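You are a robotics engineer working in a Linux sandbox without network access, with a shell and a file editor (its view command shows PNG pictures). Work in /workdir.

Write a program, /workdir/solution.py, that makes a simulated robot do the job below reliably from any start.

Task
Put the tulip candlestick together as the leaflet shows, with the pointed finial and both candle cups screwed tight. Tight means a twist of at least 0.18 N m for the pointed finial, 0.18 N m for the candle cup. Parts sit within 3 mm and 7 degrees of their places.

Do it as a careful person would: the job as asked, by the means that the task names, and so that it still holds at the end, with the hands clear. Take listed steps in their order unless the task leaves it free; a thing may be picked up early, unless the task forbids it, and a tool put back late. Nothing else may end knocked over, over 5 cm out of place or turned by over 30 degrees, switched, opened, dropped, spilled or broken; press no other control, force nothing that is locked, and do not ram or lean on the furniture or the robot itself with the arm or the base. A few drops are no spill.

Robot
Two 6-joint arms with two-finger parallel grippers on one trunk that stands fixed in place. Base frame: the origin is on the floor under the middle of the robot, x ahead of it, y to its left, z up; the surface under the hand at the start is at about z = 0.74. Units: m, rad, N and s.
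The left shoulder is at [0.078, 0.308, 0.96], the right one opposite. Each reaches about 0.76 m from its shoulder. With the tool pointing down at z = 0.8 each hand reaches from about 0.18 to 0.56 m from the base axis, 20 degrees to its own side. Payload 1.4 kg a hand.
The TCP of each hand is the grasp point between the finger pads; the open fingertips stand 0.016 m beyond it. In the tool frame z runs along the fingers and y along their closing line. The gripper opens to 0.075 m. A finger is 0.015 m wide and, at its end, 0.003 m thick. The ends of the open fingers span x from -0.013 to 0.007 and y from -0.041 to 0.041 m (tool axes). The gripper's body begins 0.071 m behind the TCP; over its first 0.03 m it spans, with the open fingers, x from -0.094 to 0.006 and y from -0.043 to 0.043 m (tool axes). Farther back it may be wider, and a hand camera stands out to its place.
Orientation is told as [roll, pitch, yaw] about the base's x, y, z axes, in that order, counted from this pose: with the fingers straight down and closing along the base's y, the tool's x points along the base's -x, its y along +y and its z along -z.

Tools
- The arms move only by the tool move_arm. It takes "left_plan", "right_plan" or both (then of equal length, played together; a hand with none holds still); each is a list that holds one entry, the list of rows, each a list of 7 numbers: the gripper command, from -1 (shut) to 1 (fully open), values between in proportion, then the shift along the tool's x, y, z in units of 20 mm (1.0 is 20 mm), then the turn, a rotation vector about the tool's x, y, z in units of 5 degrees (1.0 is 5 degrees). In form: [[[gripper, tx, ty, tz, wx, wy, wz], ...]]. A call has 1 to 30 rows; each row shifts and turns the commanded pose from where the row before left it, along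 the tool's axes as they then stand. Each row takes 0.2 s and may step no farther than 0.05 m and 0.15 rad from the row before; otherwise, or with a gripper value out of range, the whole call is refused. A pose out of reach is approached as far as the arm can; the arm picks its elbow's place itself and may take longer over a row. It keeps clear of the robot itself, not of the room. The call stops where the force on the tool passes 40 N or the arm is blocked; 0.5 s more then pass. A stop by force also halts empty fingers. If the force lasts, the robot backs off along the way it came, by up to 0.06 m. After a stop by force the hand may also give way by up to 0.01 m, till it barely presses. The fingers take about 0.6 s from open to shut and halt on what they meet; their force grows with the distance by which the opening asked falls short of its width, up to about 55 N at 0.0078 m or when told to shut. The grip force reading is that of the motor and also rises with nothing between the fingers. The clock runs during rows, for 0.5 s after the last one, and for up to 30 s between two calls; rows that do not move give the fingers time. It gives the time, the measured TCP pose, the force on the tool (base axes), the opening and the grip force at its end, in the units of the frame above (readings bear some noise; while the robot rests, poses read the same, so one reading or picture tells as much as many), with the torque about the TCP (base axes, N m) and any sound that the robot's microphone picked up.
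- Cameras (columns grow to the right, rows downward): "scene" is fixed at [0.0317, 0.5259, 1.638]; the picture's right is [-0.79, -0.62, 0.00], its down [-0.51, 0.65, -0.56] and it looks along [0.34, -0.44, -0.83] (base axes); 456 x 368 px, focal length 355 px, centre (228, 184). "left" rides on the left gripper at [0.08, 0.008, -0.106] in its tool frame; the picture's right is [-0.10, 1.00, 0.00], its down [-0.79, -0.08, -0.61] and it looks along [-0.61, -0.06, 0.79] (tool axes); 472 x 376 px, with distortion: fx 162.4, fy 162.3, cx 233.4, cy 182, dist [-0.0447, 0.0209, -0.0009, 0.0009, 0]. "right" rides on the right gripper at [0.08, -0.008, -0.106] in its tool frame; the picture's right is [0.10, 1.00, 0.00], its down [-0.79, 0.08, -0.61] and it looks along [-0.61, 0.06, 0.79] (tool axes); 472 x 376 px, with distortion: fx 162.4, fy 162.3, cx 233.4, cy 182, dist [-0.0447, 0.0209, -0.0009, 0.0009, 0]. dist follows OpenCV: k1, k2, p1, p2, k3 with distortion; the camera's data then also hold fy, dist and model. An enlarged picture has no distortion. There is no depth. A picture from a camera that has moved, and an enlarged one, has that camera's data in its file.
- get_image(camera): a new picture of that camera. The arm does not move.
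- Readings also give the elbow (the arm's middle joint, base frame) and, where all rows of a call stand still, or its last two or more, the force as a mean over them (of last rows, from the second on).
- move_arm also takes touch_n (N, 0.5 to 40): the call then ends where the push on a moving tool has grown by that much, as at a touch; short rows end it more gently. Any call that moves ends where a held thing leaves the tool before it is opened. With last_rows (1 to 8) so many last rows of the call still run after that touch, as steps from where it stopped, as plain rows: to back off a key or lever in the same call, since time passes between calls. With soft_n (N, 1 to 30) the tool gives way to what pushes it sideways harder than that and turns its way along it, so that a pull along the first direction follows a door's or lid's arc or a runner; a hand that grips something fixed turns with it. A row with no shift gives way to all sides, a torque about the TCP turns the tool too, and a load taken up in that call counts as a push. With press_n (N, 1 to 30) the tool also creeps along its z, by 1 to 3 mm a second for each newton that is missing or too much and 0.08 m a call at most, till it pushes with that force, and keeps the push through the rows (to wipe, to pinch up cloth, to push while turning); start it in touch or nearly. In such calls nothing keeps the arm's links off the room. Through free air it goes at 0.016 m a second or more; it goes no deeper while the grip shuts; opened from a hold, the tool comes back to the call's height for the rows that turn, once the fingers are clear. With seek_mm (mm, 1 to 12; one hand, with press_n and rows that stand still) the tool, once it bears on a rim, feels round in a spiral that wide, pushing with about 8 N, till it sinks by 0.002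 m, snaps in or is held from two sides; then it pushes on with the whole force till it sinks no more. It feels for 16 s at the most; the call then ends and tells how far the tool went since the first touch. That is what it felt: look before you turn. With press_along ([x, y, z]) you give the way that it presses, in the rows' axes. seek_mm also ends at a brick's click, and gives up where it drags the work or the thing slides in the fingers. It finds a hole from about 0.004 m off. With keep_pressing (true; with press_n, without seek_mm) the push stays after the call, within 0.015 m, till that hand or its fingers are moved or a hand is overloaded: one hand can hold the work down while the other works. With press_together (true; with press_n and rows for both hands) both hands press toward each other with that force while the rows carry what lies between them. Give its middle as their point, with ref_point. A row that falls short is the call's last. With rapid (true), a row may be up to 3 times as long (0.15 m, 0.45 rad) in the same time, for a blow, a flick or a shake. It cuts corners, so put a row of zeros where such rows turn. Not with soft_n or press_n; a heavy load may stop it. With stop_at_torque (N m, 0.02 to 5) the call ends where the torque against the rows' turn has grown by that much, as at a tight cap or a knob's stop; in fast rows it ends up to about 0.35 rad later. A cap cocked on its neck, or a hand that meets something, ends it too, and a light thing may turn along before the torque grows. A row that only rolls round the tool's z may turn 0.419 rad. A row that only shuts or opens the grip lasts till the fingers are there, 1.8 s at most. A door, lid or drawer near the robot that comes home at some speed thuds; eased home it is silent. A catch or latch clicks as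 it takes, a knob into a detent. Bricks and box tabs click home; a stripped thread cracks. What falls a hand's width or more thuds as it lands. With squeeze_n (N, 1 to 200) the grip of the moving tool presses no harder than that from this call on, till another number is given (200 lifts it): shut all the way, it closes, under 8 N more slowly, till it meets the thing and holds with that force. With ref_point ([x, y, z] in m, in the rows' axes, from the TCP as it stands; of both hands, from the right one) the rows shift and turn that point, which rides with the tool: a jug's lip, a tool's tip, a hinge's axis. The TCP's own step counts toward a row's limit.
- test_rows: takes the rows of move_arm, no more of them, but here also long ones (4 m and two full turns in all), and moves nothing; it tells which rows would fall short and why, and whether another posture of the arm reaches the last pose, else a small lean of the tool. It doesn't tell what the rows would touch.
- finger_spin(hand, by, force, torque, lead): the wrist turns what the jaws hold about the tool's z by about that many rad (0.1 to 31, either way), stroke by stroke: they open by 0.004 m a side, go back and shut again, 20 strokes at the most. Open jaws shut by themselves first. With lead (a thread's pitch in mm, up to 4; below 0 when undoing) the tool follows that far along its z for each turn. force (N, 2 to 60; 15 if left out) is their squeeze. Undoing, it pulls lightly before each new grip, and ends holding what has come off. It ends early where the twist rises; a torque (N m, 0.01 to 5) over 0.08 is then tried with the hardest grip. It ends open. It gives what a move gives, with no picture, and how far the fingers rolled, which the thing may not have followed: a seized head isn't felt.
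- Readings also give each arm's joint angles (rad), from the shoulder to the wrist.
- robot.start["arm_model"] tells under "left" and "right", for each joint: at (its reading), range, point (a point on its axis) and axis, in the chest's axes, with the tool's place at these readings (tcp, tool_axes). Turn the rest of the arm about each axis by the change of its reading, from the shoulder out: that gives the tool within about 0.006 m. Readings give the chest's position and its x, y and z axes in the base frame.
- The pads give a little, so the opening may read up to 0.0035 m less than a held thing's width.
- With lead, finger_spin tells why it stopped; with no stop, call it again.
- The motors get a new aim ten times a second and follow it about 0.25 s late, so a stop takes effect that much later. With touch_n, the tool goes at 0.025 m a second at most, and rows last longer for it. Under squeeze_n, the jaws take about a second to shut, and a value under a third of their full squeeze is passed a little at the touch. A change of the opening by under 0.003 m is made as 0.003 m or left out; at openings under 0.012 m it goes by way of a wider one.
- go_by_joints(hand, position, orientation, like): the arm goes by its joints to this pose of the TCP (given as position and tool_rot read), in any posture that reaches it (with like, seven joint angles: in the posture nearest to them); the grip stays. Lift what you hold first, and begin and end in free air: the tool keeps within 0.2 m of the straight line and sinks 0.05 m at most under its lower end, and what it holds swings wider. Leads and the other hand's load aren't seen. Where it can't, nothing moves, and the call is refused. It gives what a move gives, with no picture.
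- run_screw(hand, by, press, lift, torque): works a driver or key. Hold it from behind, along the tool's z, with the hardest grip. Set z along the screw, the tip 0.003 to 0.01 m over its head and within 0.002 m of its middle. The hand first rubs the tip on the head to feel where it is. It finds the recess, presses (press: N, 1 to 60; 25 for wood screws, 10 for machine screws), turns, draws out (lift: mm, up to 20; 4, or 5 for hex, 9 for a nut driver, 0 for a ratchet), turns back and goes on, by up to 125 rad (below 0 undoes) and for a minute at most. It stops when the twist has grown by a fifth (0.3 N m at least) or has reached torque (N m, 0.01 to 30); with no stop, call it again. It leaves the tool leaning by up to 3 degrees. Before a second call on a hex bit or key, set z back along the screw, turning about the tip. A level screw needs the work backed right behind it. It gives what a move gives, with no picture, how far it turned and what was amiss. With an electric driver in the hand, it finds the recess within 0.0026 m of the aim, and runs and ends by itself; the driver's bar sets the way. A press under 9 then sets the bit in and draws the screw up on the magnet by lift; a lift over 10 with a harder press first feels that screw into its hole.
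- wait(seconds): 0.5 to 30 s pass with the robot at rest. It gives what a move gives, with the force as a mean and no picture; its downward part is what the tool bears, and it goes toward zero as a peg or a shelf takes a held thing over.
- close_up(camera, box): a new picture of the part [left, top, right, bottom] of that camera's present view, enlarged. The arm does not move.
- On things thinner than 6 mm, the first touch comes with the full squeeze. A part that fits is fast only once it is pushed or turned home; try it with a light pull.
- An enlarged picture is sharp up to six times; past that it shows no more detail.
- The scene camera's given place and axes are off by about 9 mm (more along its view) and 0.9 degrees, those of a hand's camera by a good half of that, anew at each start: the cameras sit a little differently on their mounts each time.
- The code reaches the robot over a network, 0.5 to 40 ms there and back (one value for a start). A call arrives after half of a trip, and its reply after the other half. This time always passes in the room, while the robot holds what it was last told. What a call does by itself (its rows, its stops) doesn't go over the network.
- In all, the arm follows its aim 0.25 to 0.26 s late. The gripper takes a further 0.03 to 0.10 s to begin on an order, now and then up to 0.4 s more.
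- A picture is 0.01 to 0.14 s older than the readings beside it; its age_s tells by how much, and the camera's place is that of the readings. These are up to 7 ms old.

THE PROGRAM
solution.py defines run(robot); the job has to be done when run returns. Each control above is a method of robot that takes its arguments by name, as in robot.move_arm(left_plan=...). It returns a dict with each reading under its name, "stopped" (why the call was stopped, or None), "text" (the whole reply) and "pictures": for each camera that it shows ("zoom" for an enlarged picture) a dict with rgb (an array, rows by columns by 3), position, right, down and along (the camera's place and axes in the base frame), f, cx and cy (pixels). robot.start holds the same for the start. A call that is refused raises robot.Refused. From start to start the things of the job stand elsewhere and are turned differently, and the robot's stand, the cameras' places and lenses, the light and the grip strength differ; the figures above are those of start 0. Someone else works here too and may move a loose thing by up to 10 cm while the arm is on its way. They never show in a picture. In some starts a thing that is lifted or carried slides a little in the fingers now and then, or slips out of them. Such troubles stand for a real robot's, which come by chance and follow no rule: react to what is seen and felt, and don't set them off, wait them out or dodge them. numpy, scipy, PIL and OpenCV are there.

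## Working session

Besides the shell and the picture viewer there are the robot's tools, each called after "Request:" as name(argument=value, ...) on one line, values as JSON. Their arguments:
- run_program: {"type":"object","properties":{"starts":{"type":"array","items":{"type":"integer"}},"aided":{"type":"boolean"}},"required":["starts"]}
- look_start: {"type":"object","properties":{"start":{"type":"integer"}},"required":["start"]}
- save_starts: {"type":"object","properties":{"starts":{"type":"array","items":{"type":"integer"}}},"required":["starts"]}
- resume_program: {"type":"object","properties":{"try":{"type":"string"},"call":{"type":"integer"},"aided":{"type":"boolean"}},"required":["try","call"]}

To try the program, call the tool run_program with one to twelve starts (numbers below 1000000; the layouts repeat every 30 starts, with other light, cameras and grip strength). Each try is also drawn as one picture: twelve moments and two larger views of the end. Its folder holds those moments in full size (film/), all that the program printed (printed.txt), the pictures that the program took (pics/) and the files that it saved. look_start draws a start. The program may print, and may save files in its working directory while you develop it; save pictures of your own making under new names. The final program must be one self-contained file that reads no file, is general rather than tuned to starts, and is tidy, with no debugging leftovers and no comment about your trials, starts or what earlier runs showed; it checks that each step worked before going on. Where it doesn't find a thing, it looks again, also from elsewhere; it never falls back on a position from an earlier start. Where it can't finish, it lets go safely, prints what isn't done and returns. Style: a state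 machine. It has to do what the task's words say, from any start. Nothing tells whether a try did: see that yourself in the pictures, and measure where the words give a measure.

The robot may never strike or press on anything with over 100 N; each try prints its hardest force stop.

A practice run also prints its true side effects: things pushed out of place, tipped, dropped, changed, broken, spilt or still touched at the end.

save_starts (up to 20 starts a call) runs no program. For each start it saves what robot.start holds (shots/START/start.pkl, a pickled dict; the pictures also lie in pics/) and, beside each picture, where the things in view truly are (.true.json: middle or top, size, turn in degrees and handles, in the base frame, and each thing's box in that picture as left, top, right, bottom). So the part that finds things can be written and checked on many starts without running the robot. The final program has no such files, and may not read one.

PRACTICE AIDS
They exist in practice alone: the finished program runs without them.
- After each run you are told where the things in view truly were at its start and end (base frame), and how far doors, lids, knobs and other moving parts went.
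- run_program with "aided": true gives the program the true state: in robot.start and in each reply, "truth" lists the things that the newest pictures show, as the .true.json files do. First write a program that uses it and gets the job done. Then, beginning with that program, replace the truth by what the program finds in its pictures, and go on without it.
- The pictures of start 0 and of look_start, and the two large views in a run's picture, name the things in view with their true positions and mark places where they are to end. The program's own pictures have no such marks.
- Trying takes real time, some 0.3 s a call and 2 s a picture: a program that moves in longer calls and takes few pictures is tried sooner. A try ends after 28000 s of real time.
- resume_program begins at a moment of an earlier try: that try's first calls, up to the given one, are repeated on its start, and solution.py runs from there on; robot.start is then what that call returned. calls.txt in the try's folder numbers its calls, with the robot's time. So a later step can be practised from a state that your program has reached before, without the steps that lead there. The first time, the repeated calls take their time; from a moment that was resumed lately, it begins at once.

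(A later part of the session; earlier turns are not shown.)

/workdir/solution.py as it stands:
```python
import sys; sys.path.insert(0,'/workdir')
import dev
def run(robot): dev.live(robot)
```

Request:
run_program(starts=[70,71,72,73,74,75,76,77,78,79,80,81], aided=true)

```text
start 70: the program ran to its end; ended at 1637 s after 1569 calls; force stops 0; side effects: laleh dish0 was dropped, not set down; laleh finial was dropped, not set down; laleh cup0 was dropped, not set down; picture: runs/040_start70/film.png
truly, at the start (base frame, m): candlestick foot middle [0.57, 0.042, 0.8], turned -93.0 degrees; red glass ball middle [0.343, 0.435, 0.767], turned -72.0 degrees; brass collar middle [0.367, 0.36, 0.758], turned -72.0 degrees; candlestick arm middle [0.506, 0.301, 0.764], turned 18.0 degrees; drip dish middle [0.524, 0.492, 0.754], turned -72.0 degrees; short candle middle [0.434, -0.203, 0.778], turned -89.0 degrees; tulip shade middle [0.539, -0.201, 0.792], turned -89.0 degrees; drip dish middle [0.578, 0.422, 0.754], turned -72.0 degrees; short candle middle [0.436, -0.315, 0.778], turned -89.0 degrees; tulip shade middle [0.541, -0.313, 0.792], turned -89.0 degrees; pointed finial middle [0.448, 0.385, 0.768], turned -72.0 degrees; candle cup middle [0.344, -0.205, 0.766], turned -89.0 degrees; candle cup middle [0.346, -0.316, 0.766], turned -89.0 degrees; left candlestick tray middle [0.479, 0.386, 0.747], turned -72.0 degrees; right candlestick tray middle [0.455, -0.259, 0.747], turned -89.0 degrees; yellow t-shirt middle [0.501, -0.559, 0.773], its own corners (two of the hem, then the upper outer ends) [[0.437, -0.554, 0.741], [0.475, -0.564, 0.741], [0.526, -0.652, 0.741], [0.451, -0.48, 0.741]], the middle of its top edge [0.598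, -0.575, 0.741], 22% lying open
truly, at the end (base frame, m): candlestick foot middle [0.34, 0.02, 0.8], turned -89.0 degrees; red glass ball middle [0.341, 0.02, 0.789], turned -145.0 degrees; brass collar middle [0.341, 0.02, 0.822], turned -129.0 degrees; candlestick arm middle [0.341, 0.02, 0.852], turned -89.0 degrees; drip dish middle [0.342, -0.066, 0.856], turned -136.0 degrees; tulip shade middle [0.341, 0.105, 0.921], turned -47.0 degrees; drip dish middle [0.341, 0.105, 0.856], turned -121.0 degrees; tulip shade middle [0.341, -0.065, 0.921], turned -47.0 degrees; pointed finial middle [0.34, 0.02, 0.87], turned -26.0 degrees; candle cup middle [0.342, -0.065, 0.876], turned 20.0 degrees; candle cup middle [0.34, 0.105, 0.876], turned -41.0 degrees; right candlestick tray middle [0.455, -0.259, 0.747], turned -89.0 degrees; left candlestick tray middle [0.479, 0.386, 0.747], turned -72.0 degrees; yellow t-shirt middle [0.501, -0.559, 0.773], its own corners (two of the hem, then the upper outer ends) [[0.437, -0.554, 0.741], [0.475, -0.564, 0.741], [0.526, -0.652, 0.741], [0.451, -0.48, 0.741]], the middle of its top edge [0.598, -0.575, 0.741], 22% lying open
Setback: the fingers did not close on the candle cup
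Setback: the fingers did not close on the candle cup
Setback: the candle cup is out of reach
Setback: the fingers did not close on the candle cup
Setback: the candle cup has to be taken anew
Setback: the candle cup has to be taken anew
The candlestick is complete.
[1569 1637s] END real 3239

start 71: the program ran to its end; ended at 2888 s after 2350 calls; force stops 0; side effects: none; picture: runs/040_start71/film.png
truly, at the start (base frame, m): candlestick foot middle [0.535, 0.017, 0.8], turned -79.0 degrees; red glass ball middle [0.354, 0.429, 0.767], turned -91.0 degrees; brass collar middle [0.352, 0.35, 0.758], turned -91.0 degrees; candlestick arm middle [0.465, 0.25, 0.764], turned -1.0 degrees; drip dish middle [0.544, 0.425, 0.754], turned -91.0 degrees; short candle middle [0.442, -0.255, 0.778], turned -89.0 degrees; tulip shade middle [0.547, -0.253, 0.792], turned -89.0 degrees; drip dish middle [0.572, 0.341, 0.754], turned -91.0 degrees; short candle middle [0.444, -0.367, 0.778], turned -89.0 degrees; tulip shade middle [0.549, -0.364, 0.792], turned -89.0 degrees; pointed finial middle [0.437, 0.348, 0.768], turned -91.0 degrees; candle cup middle [0.352, -0.257, 0.766], turned -89.0 degrees; candle cup middle [0.354, -0.369, 0.766], turned -89.0 degrees; right candlestick tray middle [0.463, -0.31, 0.747], turned -89.0 degrees; left candlestick tray middle [0.467, 0.338, 0.747], turned -91.0 degrees; yellow t-shirt middle [0.501, -0.609, 0.773], its own corners (two of the hem, then the upper outer ends) [[0.437, -0.604, 0.741], [0.475, -0.614, 0.741], [0.526, -0.702, 0.741], [0.451, -0.53, 0.741]], the middle of its top edge [0.598, -0.625, 0.741], 22% lying open
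truly, at the end (base frame, m): candlestick foot middle [0.336, 0.016, 0.8], turned -99.0 degrees; red glass ball middle [0.337, 0.016, 0.789], turned -155.0 degrees; brass collar middle [0.375, 0.249, 0.772], turned -113.0 degrees; candlestick arm middle [0.464, 0.25, 0.764], turned -1.0 degrees; drip dish middle [0.544, 0.425, 0.754], turned -91.0 degrees; short candle middle [0.442, -0.255, 0.778], turned -89.0 degrees; tulip shade middle [0.547, -0.253, 0.792], turned -89.0 degrees; drip dish middle [0.572, 0.341, 0.754], turned -91.0 degrees; short candle middle [0.444, -0.367, 0.778], turned -89.0 degrees; tulip shade middle [0.549, -0.364, 0.792], turned -89.0 degrees; pointed finial middle [0.437, 0.348, 0.768], turned -91.0 degrees; candle cup middle [0.352, -0.257, 0.766], turned -89.0 degrees; candle cup middle [0.354, -0.369, 0.766], turned -89.0 degrees; left candlestick tray middle [0.467, 0.338, 0.747], turned -91.0 degrees; right candlestick tray middle [0.463, -0.31, 0.747], turned -89.0 degrees; yellow t-shirt middle [0.501, -0.609, 0.773], its own corners (two of the hem, then the upper outer ends) [[0.437, -0.604, 0.741], [0.475, -0.614, 0.741], [0.526, -0.702, 0.741], [0.451, -0.53, 0.741]], the middle of its top edge [0.598, -0.625, 0.741], 22% lying open
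Setback: the collar is not to be seen
Setback: the collar is not where it was
Setback: the collar is not where it was
Setback: the collar is not to be seen
Setback: the collar is not to be seen
Setback: the collar is not where it was
Setback: the collar is not to be seen
Setback: the collar is not to be seen
Setback: the collar is not where it was
Setback: the collar is not to be seen
Setback: the collar is not to be seen
Not done: collar, arm, finial, drip dish, drip dish, candle cup, candl
[2350 2888s] END real 4888

start 72: the program ran to its end; ended at 1557 s after 1460 calls; force stops 0; side effects: none; picture: runs/040_start72/film.png
truly, at the start (base frame, m): candlestick foot middle [0.474, 0.073, 0.8], turned -75.0 degrees; red glass ball middle [0.276, 0.458, 0.767], turned -94.0 degrees; brass collar middle [0.269, 0.38, 0.758], turned -94.0 degrees; candlestick arm middle [0.377, 0.273, 0.764], turned -4.0 degrees; drip dish middle [0.465, 0.444, 0.754], turned -94.0 degrees; short candle middle [0.366, -0.225, 0.778], turned -86.0 degrees; tulip shade middle [0.471, -0.218, 0.792], turned -86.0 degrees; drip dish middle [0.488, 0.358, 0.754], turned -94.0 degrees; short candle middle [0.374, -0.337, 0.778], turned -86.0 degrees; tulip shade middle [0.478, -0.329, 0.792], turned -86.0 degrees; pointed finial middle [0.354, 0.373, 0.768], turned -94.0 degrees; candle cup middle [0.276, -0.232, 0.766], turned -86.0 degrees; candle cup middle [0.284, -0.343, 0.766], turned -86.0 degrees; right candlestick tray middle [0.39, -0.28, 0.747], turned -86.0 degrees; left candlestick tray middle [0.383, 0.361, 0.747], turned -94.0 degrees; yellow t-shirt middle [0.401, -0.559, 0.773], its own corners (two of the hem, then the upper outer ends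) [[0.337, -0.554, 0.741], [0.375, -0.564, 0.741], [0.426, -0.652, 0.741], [0.351, -0.48, 0.741]], the middle of its top edge [0.498, -0.575, 0.741], 22% lying open
truly, at the end (base frame, m): candlestick foot middle [0.336, 0.02, 0.8], turned -98.0 degrees; red glass ball middle [0.335, 0.02, 0.789], turned -175.0 degrees; brass collar middle [0.336, 0.02, 0.822], turned -156.0 degrees; candlestick arm middle [0.336, 0.02, 0.852], turned -99.0 degrees; drip dish middle [0.323, -0.065, 0.856], turned 173.0 degrees; short candle middle [0.408, -0.082, 0.772], turned -69.0 degrees; tulip shade middle [0.471, -0.218, 0.792], turned -86.0 degrees; drip dish middle [0.35, 0.103, 0.856], turned -139.0 degrees; short candle middle [0.374, -0.337, 0.778], turned -86.0 degrees; tulip shade middle [0.478, -0.329, 0.792], turned -86.0 degrees; pointed finial middle [0.336, 0.02, 0.87], turned -167.0 degrees; candle cup middle [0.35, 0.104, 0.876], turned 56.0 degrees; candle cup middle [0.323, -0.064, 0.876], turned -45.0 degrees; right candlestick tray middle [0.39, -0.28, 0.747], turned -86.0 degrees; left candlestick tray middle [0.383, 0.361, 0.747], turned -94.0 degrees; yellow t-shirt middle [0.401, -0.559, 0.773], its own corners (two of the hem, then the upper outer ends) [[0.337, -0.554, 0.741], [0.375, -0.564, 0.741], [0.426, -0.652, 0.741], [0.351, -0.48, 0.741]], the middle of its top edge [0.498, -0.575, 0.741], 22% lying open
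Setback: the left arm was stopped: stopped in row 5 (left hand): the h
Setback: the right arm was stopped: stopped in row 5 (right hand): the
Setback: the candle is not where it was
Setback: the candle is out of reach
Setback: the candle is out of reach
Setback: the candle is out of reach
Setback: the candle is out of reach
Setback: the candle is out of reach
Setback: the candle is out of reach
Setback: the candle is out of reach
Setback: the candle is out of reach
Setback: the candle is out of reach
Setback: the candle is out of reach
Not done: candle, candle, shade, shade.
[1460 1557s] END real 2945

start 73: the program ran to its end; ended at 1872 s after 1789 calls; force stops 0; side effects: none; picture: runs/040_start73/film.png
truly, at the start (base frame, m): candlestick foot middle [0.581, 0.07, 0.8], turned -117.0 degrees; red glass ball middle [0.352, 0.439, 0.767], turned -86.0 degrees; brass collar middle [0.357, 0.36, 0.758], turned -86.0 degrees; candlestick arm middle [0.478, 0.27, 0.764], turned 4.0 degrees; drip dish middle [0.541, 0.452, 0.754], turned -86.0 degrees; short candle middle [0.449, -0.2, 0.778], turned -96.0 degrees; tulip shade middle [0.553, -0.211, 0.792], turned -96.0 degrees; drip dish middle [0.577, 0.37, 0.754], turned -86.0 degrees; short candle middle [0.438, -0.311, 0.778], turned -96.0 degrees; tulip shade middle [0.542, -0.322, 0.792], turned -96.0 degrees; pointed finial middle [0.442, 0.366, 0.768], turned -86.0 degrees; candle cup middle [0.359, -0.191, 0.766], turned -96.0 degrees; candle cup middle [0.348, -0.302, 0.766], turned -96.0 degrees; right candlestick tray middle [0.463, -0.258, 0.747], turned -96.0 degrees; left candlestick tray middle [0.472, 0.359, 0.747], turned -86.0 degrees; yellow t-shirt middle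 [0.501, -0.559, 0.773], its own corners (two of the hem, then the upper outer ends) [[0.437, -0.554, 0.741], [0.475, -0.564, 0.741], [0.526, -0.652, 0.741], [0.451, -0.48, 0.741]], the middle of its top edge [0.598, -0.575, 0.741], 22% lying open
truly, at the end (base frame, m): candlestick foot middle [0.346, 0.016, 0.8], turned -102.0 degrees; red glass ball middle [0.346, 0.016, 0.789], turned -159.0 degrees; brass collar middle [0.346, 0.017, 0.822], turned -146.0 degrees; candlestick arm middle [0.346, 0.017, 0.852], turned -102.0 degrees; drip dish middle [0.328, -0.067, 0.856], turned -157.0 degrees; short candle middle [0.364, 0.1, 0.907], turned -56.0 degrees; tulip shade middle [0.553, -0.211, 0.792], turned -96.0 degrees; drip dish middle [0.363, 0.1, 0.856], turned -130.0 degrees; short candle middle [0.464, -0.312, 0.755], turned -92.0 degrees; tulip shade middle [0.542, -0.322, 0.792], turned -96.0 degrees; pointed finial middle [0.346, 0.016, 0.87], turned -157.0 degrees; candle cup middle [0.328, -0.066, 0.876], turned -83.0 degrees; candle cup middle [0.364, 0.1, 0.876], turned -63.0 degrees; right candlestick tray middle [0.463, -0.258, 0.747], turned -96.0 degrees; left candlestick tray middle [0.472, 0.359, 0.747], turned -86.0 degrees; yellow t-shirt middle [0.501, -0.559, 0.773], its own corners (two of the hem, then the upper outer ends) [[0.437, -0.554, 0.741], [0.475, -0.564, 0.741], [0.526, -0.652, 0.741], [0.451, -0.48, 0.741]], the middle of its top edge [0.598, -0.575, 0.741], 22% lying open
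Setback: the drip dish is not where it was
Setback: the right arm was stopped: stopped in row 5 (right hand): the
Setback: the candle lies otherwise than it seemed
Setback: the candle is not where it was
Setback: the candle is not where it was
Setback: the candle is not where it was
Setback: the candle is not where it was
Setback: the candle is not where it was
Setback: the candle is not where it was
Setback: the candle is not where it was
Setback: the candle is not where it was
Setback: the candle is not where it was
Setback: the candle is not where it was
Setback: the candle is not where it was
Not done: candle, shade, shade.
[1789 1872s] END real 3404

start 74: the program ran to its end; ended at 1514 s after 1468 calls; force stops 0; side effects: none; picture: runs/040_start74/film.png
truly, at the start (base frame, m): candlestick foot middle [0.572, 0.043, 0.8], turned -98.0 degrees; red glass ball middle [0.347, 0.471, 0.767], turned -89.0 degrees; brass collar middle [0.349, 0.392, 0.758], turned -89.0 degrees; candlestick arm middle [0.465, 0.296, 0.764], turned 1.0 degrees; drip dish middle [0.537, 0.474, 0.754], turned -89.0 degrees; short candle middle [0.463, -0.212, 0.778], turned -89.0 degrees; tulip shade middle [0.568, -0.211, 0.792], turned -89.0 degrees; drip dish middle [0.569, 0.391, 0.754], turned -89.0 degrees; short candle middle [0.464, -0.324, 0.778], turned -89.0 degrees; tulip shade middle [0.569, -0.323, 0.792], turned -89.0 degrees; pointed finial middle [0.434, 0.393, 0.768], turned -89.0 degrees; candle cup middle [0.373, -0.213, 0.766], turned -89.0 degrees; candle cup middle [0.374, -0.325, 0.766], turned -89.0 degrees; left candlestick tray middle [0.464, 0.384, 0.747], turned -89.0 degrees; yellow t-shirt middle [0.501, -0.559,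 0.773], its own corners (two of the hem, then the upper outer ends) [[0.437, -0.554, 0.741], [0.475, -0.564, 0.741], [0.526, -0.652, 0.741], [0.451, -0.48, 0.741]], the middle of its top edge [0.598, -0.575, 0.741], 22% lying open; right candlestick tray middle [0.484, -0.268, 0.747], turned -89.0 degrees
truly, at the end (base frame, m): candlestick foot middle [0.345, 0.022, 0.8], turned -88.0 degrees; red glass ball middle [0.345, 0.023, 0.789], turned -164.0 degrees; brass collar middle [0.345, 0.022, 0.822], turned -152.0 degrees; candlestick arm middle [0.345, 0.022, 0.852], turned -88.0 degrees; drip dish middle [0.348, -0.063, 0.856], turned -156.0 degrees; tulip shade middle [0.343, 0.108, 0.921], turned -45.0 degrees; drip dish middle [0.342, 0.106, 0.856], turned 135.0 degrees; short candle middle [0.348, -0.063, 0.907], turned -45.0 degrees; tulip shade middle [0.348, -0.062, 0.921], turned -43.0 degrees; pointed finial middle [0.345, 0.022, 0.87], turned -161.0 degrees; candle cup middle [0.342, 0.107, 0.876], turned -58.0 degrees; candle cup middle [0.348, -0.063, 0.876], turned -54.0 degrees; right candlestick tray middle [0.484, -0.268, 0.747], turned -89.0 degrees; left candlestick tray middle [0.464, 0.384, 0.747], turned -89.0 degrees; yellow t-shirt middle [0.501, -0.559, 0.773], its own corners (two of the hem, then the upper outer ends) [[0.437, -0.554, 0.741], [0.475, -0.564, 0.741], [0.526, -0.652, 0.741], [0.451, -0.48, 0.741]], the middle of its top edge [0.598, -0.575, 0.741], 22% lying open
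Setback: something keeps the hand from the drip dish
Setback: the drip dish is not where it was
Setback: the left arm has no free way
The candlestick is complete.
[1468 1514s] END real 3051

start 75: the program ran to its end; ended at 1348 s after 1345 calls; force stops 0; side effects: none; picture: runs/040_start75/film.png
truly, at the start (base frame, m): candlestick foot middle [0.495, -0.013, 0.8], turned -81.0 degrees; red glass ball middle [0.31, 0.417, 0.767], turned -93.0 degrees; brass collar middle [0.306, 0.338, 0.758], turned -93.0 degrees; candlestick arm middle [0.415, 0.234, 0.764], turned -3.0 degrees; drip dish middle [0.5, 0.406, 0.754], turned -93.0 degrees; short candle middle [0.399, -0.261, 0.778], turned -93.0 degrees; tulip shade middle [0.504, -0.266, 0.792], turned -93.0 degrees; drip dish middle [0.525, 0.321, 0.754], turned -93.0 degrees; short candle middle [0.393, -0.372, 0.778], turned -93.0 degrees; tulip shade middle [0.498, -0.378, 0.792], turned -93.0 degrees; pointed finial middle [0.391, 0.334, 0.768], turned -93.0 degrees; candle cup middle [0.309, -0.256, 0.766], turned -93.0 degrees; candle cup middle [0.303, -0.368, 0.766], turned -93.0 degrees; left candlestick tray middle [0.42, 0.323, 0.747], turned -93.0 degrees; right candlestick tray middle [0.416, -0.318, 0.747], turned -93.0 degrees; yellow t-shirt middle [0.451, -0.609, 0.773], its own corners (two of the hem, then the upper outer ends) [[0.387, -0.604, 0.741], [0.425, -0.614, 0.741], [0.476, -0.702, 0.741], [0.401, -0.53, 0.741]], the middle of its top edge [0.548, -0.625, 0.741], 22% lying open
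truly, at the end (base frame, m): candlestick foot middle [0.343, -0.02, 0.8], turned -88.0 degrees; red glass ball middle [0.343, -0.02, 0.789], turned -161.0 degrees; brass collar middle [0.342, -0.02, 0.822], turned -155.0 degrees; candlestick arm middle [0.343, -0.02, 0.852], turned -88.0 degrees; drip dish middle [0.346, -0.106, 0.856], turned 174.0 degrees; tulip shade middle [0.346, -0.105, 0.921], turned -62.0 degrees; drip dish middle [0.34, 0.064, 0.856], turned -136.0 degrees; tulip shade middle [0.34, 0.064, 0.921], turned 127.0 degrees; pointed finial middle [0.343, -0.02, 0.87], turned -162.0 degrees; candle cup middle [0.346, -0.105, 0.876], turned -79.0 degrees; candle cup middle [0.34, 0.065, 0.876], turned -33.0 degrees; right candlestick tray middle [0.416, -0.318, 0.747], turned -93.0 degrees; left candlestick tray middle [0.42, 0.323, 0.747], turned -93.0 degrees; yellow t-shirt middle [0.451, -0.609, 0.773], its own corners (two of the hem, then the upper outer ends) [[0.387, -0.604, 0.741], [0.425, -0.614, 0.741], [0.476, -0.702, 0.741], [0.401, -0.53, 0.741]], the middle of its top edge [0.548, -0.625, 0.741], 22% lying open
Setback: the shade has to be taken anew
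The candlestick is complete.
[1345 1348s] END real 2972

start 76: the program ran to its end; ended at 1555 s after 1521 calls; force stops 0; side effects: none; picture: runs/040_start76/film.png
truly, at the start (base frame, m): candlestick foot middle [0.566, -0.012, 0.8], turned -120.0 degrees; red glass ball middle [0.388, 0.42, 0.767], turned -99.0 degrees; brass collar middle [0.376, 0.342, 0.758], turned -99.0 degrees; candlestick arm middle [0.474, 0.227, 0.764], turned -9.0 degrees; drip dish middle [0.576, 0.39, 0.754], turned -99.0 degrees; short candle middle [0.473, -0.267, 0.778], turned -97.0 degrees; tulip shade middle [0.577, -0.279, 0.792], turned -97.0 degrees; drip dish middle [0.593, 0.303, 0.754], turned -99.0 degrees; short candle middle [0.46, -0.378, 0.778], turned -97.0 degrees; tulip shade middle [0.564, -0.39, 0.792], turned -97.0 degrees; pointed finial middle [0.46, 0.328, 0.768], turned -99.0 degrees; candle cup middle [0.384, -0.257, 0.766], turned -97.0 degrees; candle cup middle [0.37, -0.367, 0.766], turned -97.0 degrees; left candlestick tray middle [0.488, 0.315, 0.747], turned -99.0 degrees; right candlestick tray middle [0.486, -0.325, 0.747], turned -97.0 degrees
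truly, at the end (base frame, m): candlestick foot middle [0.353, 0.015, 0.8], turned -84.0 degrees; red glass ball middle [0.352, 0.015, 0.789], turned -2.0 degrees; brass collar middle [0.354, 0.015, 0.822], turned -150.0 degrees; candlestick arm middle [0.353, 0.014, 0.852], turned -85.0 degrees; drip dish middle [0.36, -0.07, 0.856], turned -143.0 degrees; short candle middle [0.361, -0.07, 0.907], turned -62.0 degrees; tulip shade middle [0.361, -0.069, 0.921], turned -61.0 degrees; drip dish middle [0.345, 0.098, 0.856], turned -138.0 degrees; tulip shade middle [0.346, 0.099, 0.921], turned -32.0 degrees; pointed finial middle [0.353, 0.015, 0.87], turned -164.0 degrees; candle cup middle [0.361, -0.07, 0.876], turned -78.0 degrees; candle cup middle [0.345, 0.099, 0.876], turned -39.0 degrees; left candlestick tray middle [0.488, 0.314, 0.747], turned -99.0 degrees; right candlestick tray middle [0.486, -0.325, 0.747], turned -97.0 degrees; yellow t-shirt middle [0.501, -0.609, 0.773], its own corners (two of the hem, then the upper outer ends) [[0.437, -0.604, 0.741], [0.475, -0.614, 0.741], [0.526, -0.702, 0.741], [0.451, -0.53, 0.741]], the middle of its top edge [0.598, -0.625, 0.741], 22% lying open
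Setback: the collar is not where it was
Setback: the candle is not where it was
Setback: the candle lies otherwise than it seemed
Setback: the candle has to be taken anew
The candlestick is complete.
[1521 1555s] END real 3260

start 77: the program ran to its end; ended at 1047 s after 1011 calls; force stops 0; side effects: none; picture: runs/040_start77/film.png
truly, at the start (base frame, m): candlestick foot middle [0.487, 0.001, 0.8], turned -74.0 degrees; red glass ball middle [0.358, 0.424, 0.767], turned -103.0 degrees; brass collar middle [0.34, 0.347, 0.758], turned -103.0 degrees; candlestick arm middle [0.43, 0.226, 0.764], turned -13.0 degrees; drip dish middle [0.543, 0.381, 0.754], turned -103.0 degrees; short candle middle [0.393, -0.252, 0.778], turned -92.0 degrees; tulip shade middle [0.498, -0.256, 0.792], turned -92.0 degrees; drip dish middle [0.553, 0.293, 0.754], turned -103.0 degrees; short candle middle [0.389, -0.364, 0.778], turned -92.0 degrees; tulip shade middle [0.494, -0.368, 0.792], turned -92.0 degrees; pointed finial middle [0.423, 0.328, 0.768], turned -103.0 degrees; candle cup middle [0.303, -0.249, 0.766], turned -92.0 degrees; candle cup middle [0.299, -0.361, 0.766], turned -92.0 degrees; right candlestick tray middle [0.411, -0.309, 0.747], turned -92.0 degrees; left candlestick tray middle [0.45, 0.312, 0.747], turned -103.0 degrees; yellow t-shirt middle [0.451, -0.609, 0.773], its own corners (two of the hem, then the upper outer ends) [[0.387, -0.604, 0.741], [0.425, -0.614, 0.741], [0.476, -0.702, 0.741], [0.401, -0.53, 0.741]], the middle of its top edge [0.548, -0.625, 0.741], 22% lying open
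truly, at the end (base frame, m): candlestick foot middle [0.341, 0.015, 0.8], turned -81.0 degrees; red glass ball middle [0.342, 0.015, 0.789], turned -164.0 degrees; brass collar middle [0.342, 0.015, 0.822], turned -159.0 degrees; candlestick arm middle [0.342, 0.015, 0.852], turned -81.0 degrees; drip dish middle [0.541, 0.377, 0.754], turned -103.0 degrees; short candle middle [0.393, -0.252, 0.778], turned -92.0 degrees; tulip shade middle [0.498, -0.256, 0.792], turned -92.0 degrees; drip dish middle [0.552, 0.289, 0.754], turned -103.0 degrees; short candle middle [0.389, -0.364, 0.778], turned -92.0 degrees; tulip shade middle [0.494, -0.368, 0.792], turned -92.0 degrees; pointed finial middle [0.369, 0.166, 0.755], turned -129.0 degrees; candle cup middle [0.303, -0.249, 0.766], turned -92.0 degrees; candle cup middle [0.299, -0.361, 0.766], turned -92.0 degrees; right candlestick tray middle [0.411, -0.309, 0.747], turned -92.0 degrees; left candlestick tray middle [0.449, 0.307, 0.747], turned -103.0 degrees; yellow t-shirt middle [0.451, -0.609, 0.773], its own corners (two of the hem, then the upper outer ends) [[0.387, -0.604, 0.741], [0.425, -0.614, 0.741], [0.476, -0.702, 0.741], [0.401, -0.53, 0.741]], the middle of its top edge [0.548, -0.625, 0.741], 22% lying open
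Setback: the ball is not where it was
Setback: the left arm was stopped: stopped in row 5 (left hand): the h
Setback: something keeps the hand from the finial
Setback: the fingers did not close on the finial
Setback: the fingers did not close on the finial
Setback: the fingers did not close on the finial
Setback: something keeps the hand from the finial
Setback: the fingers did not close on the finial
Setback: the fingers did not close on the finial
Setback: the fingers did not close on the finial
Setback: the fingers did not close on the finial
Setback: the fingers did not close on the finial
Setback: the fingers did not close on the finial
Not done: finial, drip dish, drip dish, candle cup, candle cup, candle
[1011 1047s] END real 1814

start 78: the program ran to its end; ended at 1732 s after 1591 calls; force stops 0; side effects: none; picture: runs/040_start78/film.png
truly, at the start (base frame, m): candlestick foot middle [0.586, 0.051, 0.8], turned -116.0 degrees; red glass ball middle [0.376, 0.482, 0.767], turned -89.0 degrees; brass collar middle [0.378, 0.403, 0.758], turned -89.0 degrees; candlestick arm middle [0.496, 0.309, 0.764], turned 1.0 degrees; drip dish middle [0.566, 0.487, 0.754], turned -89.0 degrees; short candle middle [0.428, -0.229, 0.778], turned -89.0 degrees; tulip shade middle [0.533, -0.228, 0.792], turned -89.0 degrees; drip dish middle [0.598, 0.404, 0.754], turned -89.0 degrees; short candle middle [0.429, -0.341, 0.778], turned -89.0 degrees; tulip shade middle [0.534, -0.34, 0.792], turned -89.0 degrees; pointed finial middle [0.463, 0.406, 0.768], turned -89.0 degrees; candle cup middle [0.338, -0.23, 0.766], turned -89.0 degrees; candle cup middle [0.339, -0.342, 0.766], turned -89.0 degrees; right candlestick tray middle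 [0.449, -0.285, 0.747], turned -89.0 degrees; left candlestick tray middle [0.493, 0.397, 0.747], turned -89.0 degrees; yellow t-shirt middle [0.501, -0.559, 0.773], its own corners (two of the hem, then the upper outer ends) [[0.437, -0.554, 0.741], [0.475, -0.564, 0.741], [0.526, -0.652, 0.741], [0.451, -0.48, 0.741]], the middle of its top edge [0.598, -0.575, 0.741], 22% lying open
truly, at the end (base frame, m): candlestick foot middle [0.342, 0.017, 0.8], turned -102.0 degrees; red glass ball middle [0.343, 0.017, 0.789], turned -164.0 degrees; brass collar middle [0.343, 0.017, 0.822], turned -153.0 degrees; candlestick arm middle [0.342, 0.017, 0.852], turned -102.0 degrees; drip dish middle [0.324, -0.066, 0.856], turned 157.0 degrees; tulip shade middle [0.697, 0.115, 0.768], turned -11.0 degrees; drip dish middle [0.361, 0.1, 0.856], turned -137.0 degrees; short candle middle [0.324, -0.066, 0.907], turned -40.0 degrees; tulip shade middle [0.361, 0.101, 0.921], turned -30.0 degrees; pointed finial middle [0.342, 0.017, 0.87], turned -164.0 degrees; candle cup middle [0.36, 0.1, 0.876], turned -61.0 degrees; candle cup middle [0.324, -0.066, 0.876], turned -46.0 degrees; right candlestick tray middle [0.449, -0.285, 0.747], turned -89.0 degrees; left candlestick tray middle [0.493, 0.397, 0.747], turned -89.0 degrees; yellow t-shirt middle [0.501, -0.559, 0.773], its own corners (two of the hem, then the upper outer ends) [[0.437, -0.554, 0.741], [0.475, -0.564, 0.741], [0.526, -0.652, 0.741], [0.451, -0.48, 0.741]], the middle of its top edge [0.598, -0.575, 0.741], 22% lying open
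Setback: the left arm was stopped: stopped in row 5 (left hand): the h
Setback: the candle is not where it was
Setback: the shade is out of reach
Setback: the shade is out of reach
Setback: the shade is out of reach
Setback: the shade is out of reach
Setback: the shade is out of reach
Setback: the shade is out of reach
Setback: the shade is out of reach
Setback: the shade is out of reach
Setback: the shade is out of reach
Setback: the shade is out of reach
Setback: the shade is out of reach
Setback: the shade is out of reach
Not done: shade.
[1591 1732s] END real 3309

start 79: the program ran to its end; ended at 1360 s after 1342 calls; force stops 0; side effects: none; picture: runs/040_start79/film.png
truly, at the start (base frame, m): candlestick foot middle [0.532, 0.08, 0.8], turned -95.0 degrees; red glass ball middle [0.339, 0.429, 0.767], turned -80.0 degrees; brass collar middle [0.352, 0.351, 0.758], turned -80.0 degrees; candlestick arm middle [0.482, 0.274, 0.764], turned 10.0 degrees; drip dish middle [0.526, 0.46, 0.754], turned -80.0 degrees; short candle middle [0.467, -0.204, 0.778], turned -90.0 degrees; tulip shade middle [0.572, -0.205, 0.792], turned -90.0 degrees; drip dish middle [0.57, 0.383, 0.754], turned -80.0 degrees; short candle middle [0.467, -0.316, 0.778], turned -90.0 degrees; tulip shade middle [0.572, -0.316, 0.792], turned -90.0 degrees; pointed finial middle [0.436, 0.365, 0.768], turned -80.0 degrees; candle cup middle [0.377, -0.203, 0.766], turned -90.0 degrees; candle cup middle [0.377, -0.315, 0.766], turned -90.0 degrees; left candlestick tray middle [0.467, 0.361, 0.747], turned -80.0 degrees; right candlestick tray middle [0.487, -0.26, 0.747], turned -90.0 degrees
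truly, at the end (base frame, m): candlestick foot middle [0.343, 0.018, 0.8], turned -89.0 degrees; red glass ball middle [0.343, 0.019, 0.789], turned -152.0 degrees; brass collar middle [0.343, 0.019, 0.822], turned -137.0 degrees; candlestick arm middle [0.343, 0.018, 0.852], turned -89.0 degrees; drip dish middle [0.344, -0.067, 0.856], turned -130.0 degrees; tulip shade middle [0.343, 0.104, 0.921], turned -45.0 degrees; drip dish middle [0.343, 0.103, 0.856], turned -125.0 degrees; tulip shade middle [0.344, -0.067, 0.921], turned -47.0 degrees; pointed finial middle [0.343, 0.018, 0.87], turned -151.0 degrees; candle cup middle [0.344, -0.067, 0.876], turned -76.0 degrees; candle cup middle [0.343, 0.103, 0.876], turned -39.0 degrees; right candlestick tray middle [0.487, -0.26, 0.747], turned -90.0 degrees; left candlestick tray middle [0.467, 0.361, 0.747], turned -80.0 degrees; yellow t-shirt middle [0.501, -0.559, 0.773], its own corners (two of the hem, then the upper outer ends) [[0.437, -0.554, 0.741], [0.475, -0.564, 0.741], [0.526, -0.652, 0.741], [0.451, -0.48, 0.741]], the middle of its top edge [0.598, -0.575, 0.741], 22% lying open
Setback: the right arm cannot reach that far
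The candlestick is complete.
[1342 1360s] END real 2976

start 80: the program ran to its end; ended at 1463 s after 1453 calls; force stops 0; side effects: none; picture: runs/040_start80/film.png
truly, at the start (base frame, m): candlestick foot middle [0.586, 0.051, 0.8], turned -109.0 degrees; red glass ball middle [0.367, 0.457, 0.767], turned -99.0 degrees; brass collar middle [0.355, 0.378, 0.758], turned -99.0 degrees; candlestick arm middle [0.454, 0.265, 0.764], turned -9.0 degrees; drip dish middle [0.555, 0.428, 0.754], turned -99.0 degrees; short candle middle [0.433, -0.212, 0.778], turned -88.0 degrees; tulip shade middle [0.538, -0.209, 0.792], turned -88.0 degrees; drip dish middle [0.572, 0.341, 0.754], turned -99.0 degrees; short candle middle [0.437, -0.324, 0.778], turned -88.0 degrees; tulip shade middle [0.542, -0.321, 0.792], turned -88.0 degrees; pointed finial middle [0.439, 0.366, 0.768], turned -99.0 degrees; candle cup middle [0.344, -0.215, 0.766], turned -88.0 degrees; candle cup middle [0.347, -0.326, 0.766], turned -88.0 degrees; left candlestick tray middle [0.468, 0.352, 0.747], turned -99.0 degrees; yellow t-shirt middle [0.501, -0.559, 0.773], its own corners (two of the hem, then the upper outer ends) [[0.437, -0.554, 0.741], [0.475, -0.564, 0.741], [0.526, -0.652, 0.741], [0.451, -0.48, 0.741]], the middle of its top edge [0.598, -0.575, 0.741], 22% lying open; right candlestick tray middle [0.455, -0.267, 0.747], turned -88.0 degrees
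truly, at the end (base frame, m): candlestick foot middle [0.347, 0.015, 0.8], turned -84.0 degrees; red glass ball middle [0.347, 0.016, 0.789], turned -174.0 degrees; brass collar middle [0.348, 0.016, 0.822], turned -161.0 degrees; candlestick arm middle [0.348, 0.015, 0.852], turned -84.0 degrees; drip dish middle [0.357, -0.069, 0.856], turned 173.0 degrees; tulip shade middle [0.339, 0.1, 0.921], turned -45.0 degrees; drip dish middle [0.339, 0.1, 0.856], turned -141.0 degrees; tulip shade middle [0.357, -0.069, 0.921], turned -48.0 degrees; pointed finial middle [0.347, 0.015, 0.87], turned -171.0 degrees; candle cup middle [0.338, 0.1, 0.876], turned -64.0 degrees; candle cup middle [0.357, -0.069, 0.876], turned -54.0 degrees; right candlestick tray middle [0.455, -0.267, 0.747], turned -88.0 degrees; left candlestick tray middle [0.468, 0.352, 0.747], turned -99.0 degrees; yellow t-shirt middle [0.501, -0.559, 0.773], its own corners (two of the hem, then the upper outer ends) [[0.437, -0.554, 0.741], [0.475, -0.564, 0.741], [0.526, -0.652, 0.741], [0.451, -0.48, 0.741]], the middle of its top edge [0.598, -0.575, 0.741], 22% lying open
Setback: the candlestick is not where it was
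Setback: the candlestick is not where it was
The candlestick is complete.
[1453 1464s] END real 3071

start 81: the program ran to its end; ended at 1970 s after 1875 calls; force stops 0; side effects: none; picture: runs/040_start81/film.png
truly, at the start (base frame, m): candlestick foot middle [0.573, 0.047, 0.8], turned -82.0 degrees; red glass ball middle [0.372, 0.433, 0.767], turned -81.0 degrees; brass collar middle [0.384, 0.354, 0.758], turned -81.0 degrees; candlestick arm middle [0.513, 0.276, 0.764], turned 9.0 degrees; drip dish middle [0.56, 0.462, 0.754], turned -81.0 degrees; short candle middle [0.433, -0.202, 0.778], turned -90.0 degrees; tulip shade middle [0.538, -0.203, 0.792], turned -90.0 degrees; drip dish middle [0.602, 0.384, 0.754], turned -81.0 degrees; short candle middle [0.432, -0.314, 0.778], turned -90.0 degrees; tulip shade middle [0.537, -0.314, 0.792], turned -90.0 degrees; pointed finial middle [0.468, 0.367, 0.768], turned -81.0 degrees; candle cup middle [0.343, -0.202, 0.766], turned -90.0 degrees; candle cup middle [0.342, -0.313, 0.766], turned -90.0 degrees; left candlestick tray middle [0.499, 0.363, 0.747], turned -81.0 degrees; right candlestick tray middle [0.453, -0.258, 0.747], turned -90.0 degrees
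truly, at the end (base frame, m): candlestick foot middle [0.345, 0.013, 0.8], turned -96.0 degrees; red glass ball middle [0.346, 0.013, 0.789], turned -153.0 degrees; brass collar middle [0.345, 0.014, 0.822], turned -95.0 degrees; candlestick arm middle [0.345, 0.013, 0.852], turned -95.0 degrees; drip dish middle [0.338, -0.071, 0.856], turned -133.0 degrees; short candle middle [0.45, 0.006, 0.749], turned -47.0 degrees; tulip shade middle [0.538, -0.203, 0.792], turned -90.0 degrees; drip dish middle [0.353, 0.097, 0.856], turned -125.0 degrees; short candle middle [0.353, 0.098, 0.907], turned -34.0 degrees; tulip shade middle [0.545, -0.317, 0.792], turned -87.0 degrees; pointed finial middle [0.345, 0.013, 0.87], turned -24.0 degrees; candle cup middle [0.353, 0.098, 0.876], turned -63.0 degrees; candle cup middle [0.338, -0.072, 0.876], turned -56.0 degrees; left candlestick tray middle [0.499, 0.363, 0.747], turned -81.0 degrees
Setback: the finial has to be taken anew
Setback: the candle is not where it was
Setback: the candle is not where it was
Setback: the candle is not where it was
Setback: the left arm has no free way
Setback: the right arm was stopped: stopped in row 16 (right hand): th
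Setback: the right arm was stopped: stopped in row 3 (right hand): the
Setback: the candle is not where it was
Setback: the candle is out of reach
Setback: the candle lies otherwise than it seemed
Setback: the candle is not where it was
Setback: the candle lies otherwise than it seemed
Setback: the candle lies otherwise than it seemed
Setback: the candle is not where it was
Setback: the candle is not where it was
Setback: the right arm has no free way
Not done: candle, shade, shade.
[1875 1970s] END real 3597
```

```bash
cd /workdir; cp main.py solution.py; for s in 70 71 72 73 74 75 76 77 78 79 80 81; do echo "-- $s"; grep -E "DROPPED|left the tool" runs/040_start$s/log.txt | grep -v "^Setback" | grep -v TEXT | cut -c1-110 | sed 's/SETBACK the \(.*\) arm was stopped: stopped in/NAT/'; done
```

```text
-- 70
[402 320s] DROPPED finial carry at [426.5 151.  905.1]
[595 560s] DROPPED drip dish carry at [514.8 147.9 903.6]
[763 719s] DROPPED candle cup carry at [383.  -81.1 958.3]
-- 71
[308 233s] DROPPED collar carry at [389.7 243.8 898.3]
-- 72
[442 370s] DROPPED finial carry at [366.8 353.2 931.3]
[689 668s] NAT row 5 (left hand): the held thing left the tool; the c
[925 942s] NAT row 5 (right hand): the held thing left the tool; the
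[1108 1163s] DROPPED candle carry at [405.8 -73.9 953.6]
-- 73
[700 668s] NAT row 5 (right hand): the held thing left the tool; the
[1021 1048s] DROPPED candle lift at [ 429.7 -309.4  814.3]
[1175 1209s] DROPPED candle lift at [ 423.5 -308.9  815.8]
-- 74
[547 504s] DROPPED drip dish carry at [529.4 206.9 900. ]
[662 626s] DROPPED drip dish carry at [364.7 116.8 916.8]
[1139 1198s] DROPPED candle carry at [ 464.7 -195.8  948. ]
-- 75
[419 323s] DROPPED finial carry at [419.1 184.8 906.3]
[611 563s] DROPPED drip dish lift at [503.2 404.6 798.1]
[1122 1110s] DROPPED shade carry at [ 495.8 -364.4  920.2]
-- 76
[244 184s] DROPPED ball carry at [419.8 292.3 903. ]
[390 332s] DROPPED collar carry at [336.  297.2 889. ]
[1109 1124s] DROPPED candle carry at [ 471.7 -118.3  943.2]
-- 77
[382 308s] NAT row 5 (left hand): the held thing left the tool; the c
[491 422s] DROPPED finial carry at [344.1  19.6 915.1]
-- 78
[228 173s] DROPPED ball lift at [374.5 484.5 807.8]
[334 283s] NAT row 5 (left hand): the held thing left the tool; the c
[1071 1112s] DROPPED candle carry at [ 405.2 -194.5  986.2]
[1218 1277s] DROPPED shade carry at [422.9  42.  998.5]
-- 79
[275 213s] DROPPED collar lift at [347.4 349.1 794.7]
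[1088 1090s] DROPPED shade carry at [ 560.3 -281.   925.1]
[1218 1224s] DROPPED shade lift at [ 559.1 -314.7  822.2]
-- 80
[229 182s] DROPPED ball carry at [385.6  85.3 912.1]
[669 641s] DROPPED drip dish lift at [562.1 354.9 787.5]
[775 749s] DROPPED candle cup lift at [ 341.8 -210.   815.9]
-- 81
[287 225s] DROPPED collar carry at [385.7 101.  907.1]
[460 391s] DROPPED finial carry at [458.5 225.1 903.2]
[1092 1130s] DROPPED candle carry at [413.3  -0.4 963.8]
```

```bash
cd /workdir && grep -n -A60 "DROPPED candle" runs/040_start73/log.txt | grep -vE "creep|settle|TEXT" | cut -c1-190 | head -10; echo; grep -E "SETBACK|exam candle " runs/040_start73/log.txt | tail -42 | cut -c1-200
```

```text
460:[1021 1048s] DROPPED candle lift at [ 429.7 -309.4  814.3]
461-[1021 1048s] SETBACK injected drop candle [('candle', [449, -200, 778], 0), ('candle', [431, -311, 778], 0)]
462-Setback: injected drop candle
463-[1021 1048s] == recover candle real 2236
464-[1029 1065s] == review candle real 2261
465-[1031 1069s] watch left [-140.5  251.2  119.6] q [ 27. -38. 142.  28.  65. -22.]
466-[1033 1073s] watch right [-128.1 -261.4  117.7] q [ 30. -32. 140.  27.  66. -21.]
467-[1037 1073s]   review 17 sup 0.48 n 3523 [338.1  21.6 740.1] yaw 79.0
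468-[1043 1073s]   meas [ 3.6 -1.3 15.2] lean2.4 sup 0.14/0.43 dp [ 0.6  1.1 -0.3] w [-2.   3.7  0.9] true[  85.3 -300.1 -129. ] tilt0 foot[346.  16.]y-102.0
469-[1049 1073s]   meas [-7.2  4.  28.2] lean5.4 sup 0.12/0.47 dp [ 0.5  1.  -0.3] w [2.1 3.3 0.7] true[ 120.7 -133.9 -129. ] tilt0 foot[346.  16.]y-102.0

[1603 1680s]   exam candle [ 549.  -145.8  755.4] tilt 89 sup 0.33 score 0.16 n 185 err[116.9 163.2   0.8] tilt90
[1604 1680s]   exam candle [ 570.2 -137.8  748.9] tilt 91 sup 0.35 score 0.19 n 181 err[138.1 171.9  -6.9] tilt90
[1605 1680s]   exam candle [ 560.3 -140.9  755.1] tilt 89 sup 0.35 score 0.19 n 180 err[128.2 168.1   0.6] tilt90
[1609 1684s]   exam candle [592.7 503.1 754.9] tilt 89 sup 0.28 score 0.13 n 184 err[ 229.7  371.2 -151.5]
[1610 1684s]   exam candle [ 497.5 -263.   755.9] tilt 90 sup 0.23 score 0.09 n 215 err[ 1.5 49.8  1. ] tilt90
[1611 1684s]   exam candle [544.6 -97.9 748.8] tilt 88 sup 0.20 score 0.09 n 224 err[112.5 212.4  -5.3] tilt90
[1615 1689s]   exam candle [ 605.  -189.3  754.9] tilt 91 sup 0.28 score 0.10 n 137 err[143.3 154.6  -0.5] tilt90
[1616 1689s]   exam candle [ 596.4 -294.7  754.6] tilt 89 sup 0.40 score 0.23 n 144 err[134.2  49.2   0.1] tilt90
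[1617 1689s]   exam candle [264.6 144.4 752.6] tilt 87 sup 0.42 score 0.33 n 222 err[-100.5   76.4 -152.8]
[1623 1696s]   exam candle [ 264.4 -231.   754.5] tilt 93 sup 0.36 score 0.31 n 206 err[-199.5   49.    -1.9] tilt90
[1624 1696s]   exam candle [ 247.6 -121.1  753.1] tilt 93 sup 0.46 score 0.44 n 204 err[-216.3  159.    -3.8] tilt90
[1625 1696s]   exam candle [ 247.1 -180.1  753.1] tilt 94 sup 0.45 score 0.45 n 205 err[-216.7   99.9   -4.2] tilt90
[1629 1705s]   exam candle [ 264.3 -153.9  753.7] tilt 94 sup 0.32 score 0.24 n 214 err[-199.   126.2   -3.7] tilt90
[1629 1705s]   exam candle [ 247.5 -215.3  775.2] tilt 120 sup 0.41 score 0.32 n 204 err[-215.3  124.5    4.4] tilt90
[1629 1705s] SETBACK the candle is not where it was [('candle', [364, 100, 907], 0), ('candle', [464, -312, 755], 90)]
[1708 1781s]   exam candle [ 466.2 -127.8  754.7] tilt 89 sup 0.12 score -0.01 n 218 err[-29.8 184.    0.2] tilt90
[1709 1781s]   exam candle [ 241.1 -268.2  748.7] tilt 92 sup 0.32 score 0.13 n 198 err[-222.1   11.9   -7.4] tilt90
[1710 1781s]   exam candle [ 241.8 -305.   749.5] tilt 89 sup 0.32 score 0.14 n 198 err[-222.9   38.9   -4.9] tilt90
[1716 1788s]   exam candle [596.7 433.9 754.8] tilt 90 sup 0.29 score 0.14 n 188 err[ 234.2  302.  -151.9]
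[1717 1788s]   exam candle [ 496.6 -264.   756.4] tilt 91 sup 0.20 score 0.07 n 216 err[ 0.6 47.7  0.7] tilt90
[1718 1788s]   exam candle [ 382.4 -260.6  754.9] tilt 90 sup 0.00 score -0.10 n 0 err[-81.6  83.4  -0.1] tilt90
[1724 1795s]   exam candle [ 593.4 -294.   756.6] tilt 94 sup 0.43 score 0.25 n 135 err[134.6  49.5  -0.7] tilt90
[1725 1795s]   exam candle [ 254.7 -254.8  753.4] tilt 93 sup 0.46 score 0.44 n 197 err[-209.7   89.1   -3.5] tilt90
[1726 1795s]   exam candle [ 650.2 -252.6  749.4] tilt 95 sup 0.32 score 0.37 n 225 err[188.   27.6  -8.4] tilt90
[1730 1802s]   exam candle [ 254.6 -245.6  756.2] tilt 90 sup 0.42 score 0.33 n 222 err[-210.1   98.4    0.9] tilt90
[1730 1802s]   exam candle [ 273.6 -231.7  800.4] tilt 164 sup 0.46 score 0.34 n 203 err[-191.    71.4   14.7] tilt90
[1730 1802s] SETBACK the candle is not where it was [('candle', [364, 100, 907], 0), ('candle', [464, -312, 755], 90)]
[1755 1831s]   exam candle [ 251.9 -259.   753. ] tilt 84 sup 0.38 score 0.32 n 197 err[-213.1   84.8    1.5] tilt90
[1756 1831s]   exam candle [263.5 203.6 749.4] tilt 83 sup 0.36 score 0.34 n 205 err[-101.6  135.4 -153.9]
[1757 1831s]   exam candle [ 251.6 -242.4  753. ] tilt 83 sup 0.42 score 0.36 n 196 err[-212.1   37.9    1.8] tilt90
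[1763 1837s]   exam candle [ 242.7 -229.8  749.6] tilt 88 sup 0.41 score 0.36 n 206 err[-221.6   50.2   -4.2] tilt90
[1764 1837s]   exam candle [ 229.3 -161.   746.8] tilt 91 sup 0.36 score 0.22 n 206 err[-234.9  119.    -9. ] tilt90
[1765 1837s]   exam candle [ 260.6 -166.9  749.6] tilt 93 sup 0.36 score 0.32 n 225 err[-199.8  176.8   -7.2] tilt90
[1771 1845s]   exam candle [ 217.8 -159.5  755.2] tilt 90 sup 0.29 score 0.20 n 199 err[-245.4  120.5    0.3] tilt90
[1772 1845s]   exam candle [ 605.1 -170.2  754.8] tilt 87 sup 0.26 score 0.09 n 225 err[141.3 173.7   1.4] tilt90
[1773 1845s]   exam candle [ 593.1 -295.5  756.6] tilt 96 sup 0.45 score 0.28 n 134 err[136.   47.6  -1.7] tilt90
[1779 1853s]   exam candle [ 414.8 -193.   754.8] tilt 91 sup 0.65 score 0.55 n 25 err[-48.8  87.   -0.8] tilt90
[1780 1853s]   exam candle [ 409.1 -242.1  754.2] tilt 90 sup 0.56 score 0.46 n 27 err[-70.4  97.9  -0.9] tilt90
[1781 1853s]   exam candle [ 266.5 -120.1  752.1] tilt 88 sup 0.38 score 0.34 n 222 err[ -97.4 -188.1 -153.7]
[1785 1862s]   exam candle [ 395.4 -217.8  754.8] tilt 91 sup 0.01 score -0.09 n 163 err[-68.6  62.2  -0.8] tilt90
[1785 1862s]   exam candle [ 439.  -272.7  782.7] tilt 119 sup 0.05 score -0.05 n 194 err[-30.9  66.6  12.1] tilt90
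[1785 1862s] SETBACK the candle is not where it was [('candle', [364, 100, 907], 0), ('candle', [464, -312, 755], 90)]
```

```bash
cd /workdir && cat tmp/dbg.py; grep -nE "== search|SETBACK|DROPPED|loose" runs/040_start73/log.txt | sed -n '14,40p' | cut -c1-170; ls runs/040_start73/pics | awk -F_ '$1>1175 && $1<1300' | grep -E "right.png|left.png" | tr '\n' ' '
```

```text
import sys; sys.path.insert(0,'/workdir')
from dev import *
import dev
def load(d,n):
    S.robot=Tap(Replay(d),None,False); f=sorted(glob.glob(f'{d}/st/{n:04d}_*'),key=os.path.getmtime)[0]; return U(open(f,'rb')).load()
330:[737 700s] loose [('cup', 353, -191), ('shade', 537, -318), ('shade', 546, -207), ('candle', 434, -310), ('candle', 443, -200), ('cup', 339, -304)]
460:[1021 1048s] DROPPED candle lift at [ 429.7 -309.4  814.3]
461:[1021 1048s] SETBACK injected drop candle [('candle', [449, -200, 778], 0), ('candle', [431, -311, 778], 0)]
471:[1049 1073s] == search candle real 2289
476:[1058 1086s] loose [('shade', 537, -318), ('shade', 546, -207), ('candle', 443, -200), ('candle', 428, -310)]
480:[1062 1090s] SETBACK the candle lies otherwise than it seemed [('candle', [449, -200, 778], 0), ('candle', [431, -311, 778], 0)]
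511:[1127 1158s] SETBACK the candle is not where it was [('candle', [364, 100, 907], 0), ('candle', [431, -311, 778], 0)]
521:[1148 1177s] == search candle real 2465
525:[1156 1188s] loose [('shade', 537, -318), ('shade', 546, -207), ('candle', 427, -310)]
535:[1175 1209s] DROPPED candle lift at [ 423.5 -308.9  815.8]
536:[1175 1209s] SETBACK injected drop candle [('candle', [364, 100, 907], 0), ('candle', [424, -311, 778], 0)]
546:[1195 1231s] == search candle real 2546
550:[1203 1242s] loose [('shade', 537, -318), ('shade', 546, -207)]
554:[1211 1249s] loose [('shade', 537, -318), ('shade', 546, -207)]
558:[1219 1256s] loose [('shade', 537, -318), ('shade', 546, -207)]
562:[1227 1265s] loose [('shade', 537, -318), ('shade', 546, -207), ('candle', 412, -191)]
566:[1231 1273s] SETBACK the candle is not where it was [('candle', [364, 100, 907], 0), ('candle', [464, -312, 755], 90)]
576:[1252 1295s] == search candle real 2654
580:[1260 1308s] loose [('shade', 537, -318), ('shade', 546, -207)]
584:[1266 1311s] loose [('shade', 537, -318), ('shade', 546, -207)]
588:[1272 1316s] loose [('shade', 537, -318), ('shade', 546, -207)]
592:[1280 1323s] loose [('shade', 537, -318), ('shade', 546, -207), ('candle', 246, -194)]
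596:[1284 1332s] SETBACK the candle is not where it was [('candle', [364, 100, 907], 0), ('candle', [464, -312, 755], 90)]
606:[1305 1354s] == search candle real 2749
610:[1313 1366s] loose [('shade', 537, -318), ('shade', 546, -207)]
614:[1321 1372s] loose [('shade', 537, -318), ('shade', 546, -207)]
618:[1329 1380s] loose [('shade', 537, -318), ('shade', 546, -207), ('candle', 254, -255)]
1177_left.png 1181_right.png 1183_left.png 1187_right.png 1200_right.png 1202_left.png 1204_right.png 1206_right.png 1208_left.png 1214_right.png 1220_right.png 1227_right.png 1232_right.png 1248_right.png 1250_left.png 1252_right.png 1254_right.png 1256_left.png 1262_right.png 1270_left.png 1278_right.png 1286_left.png 1293_right.png 
```

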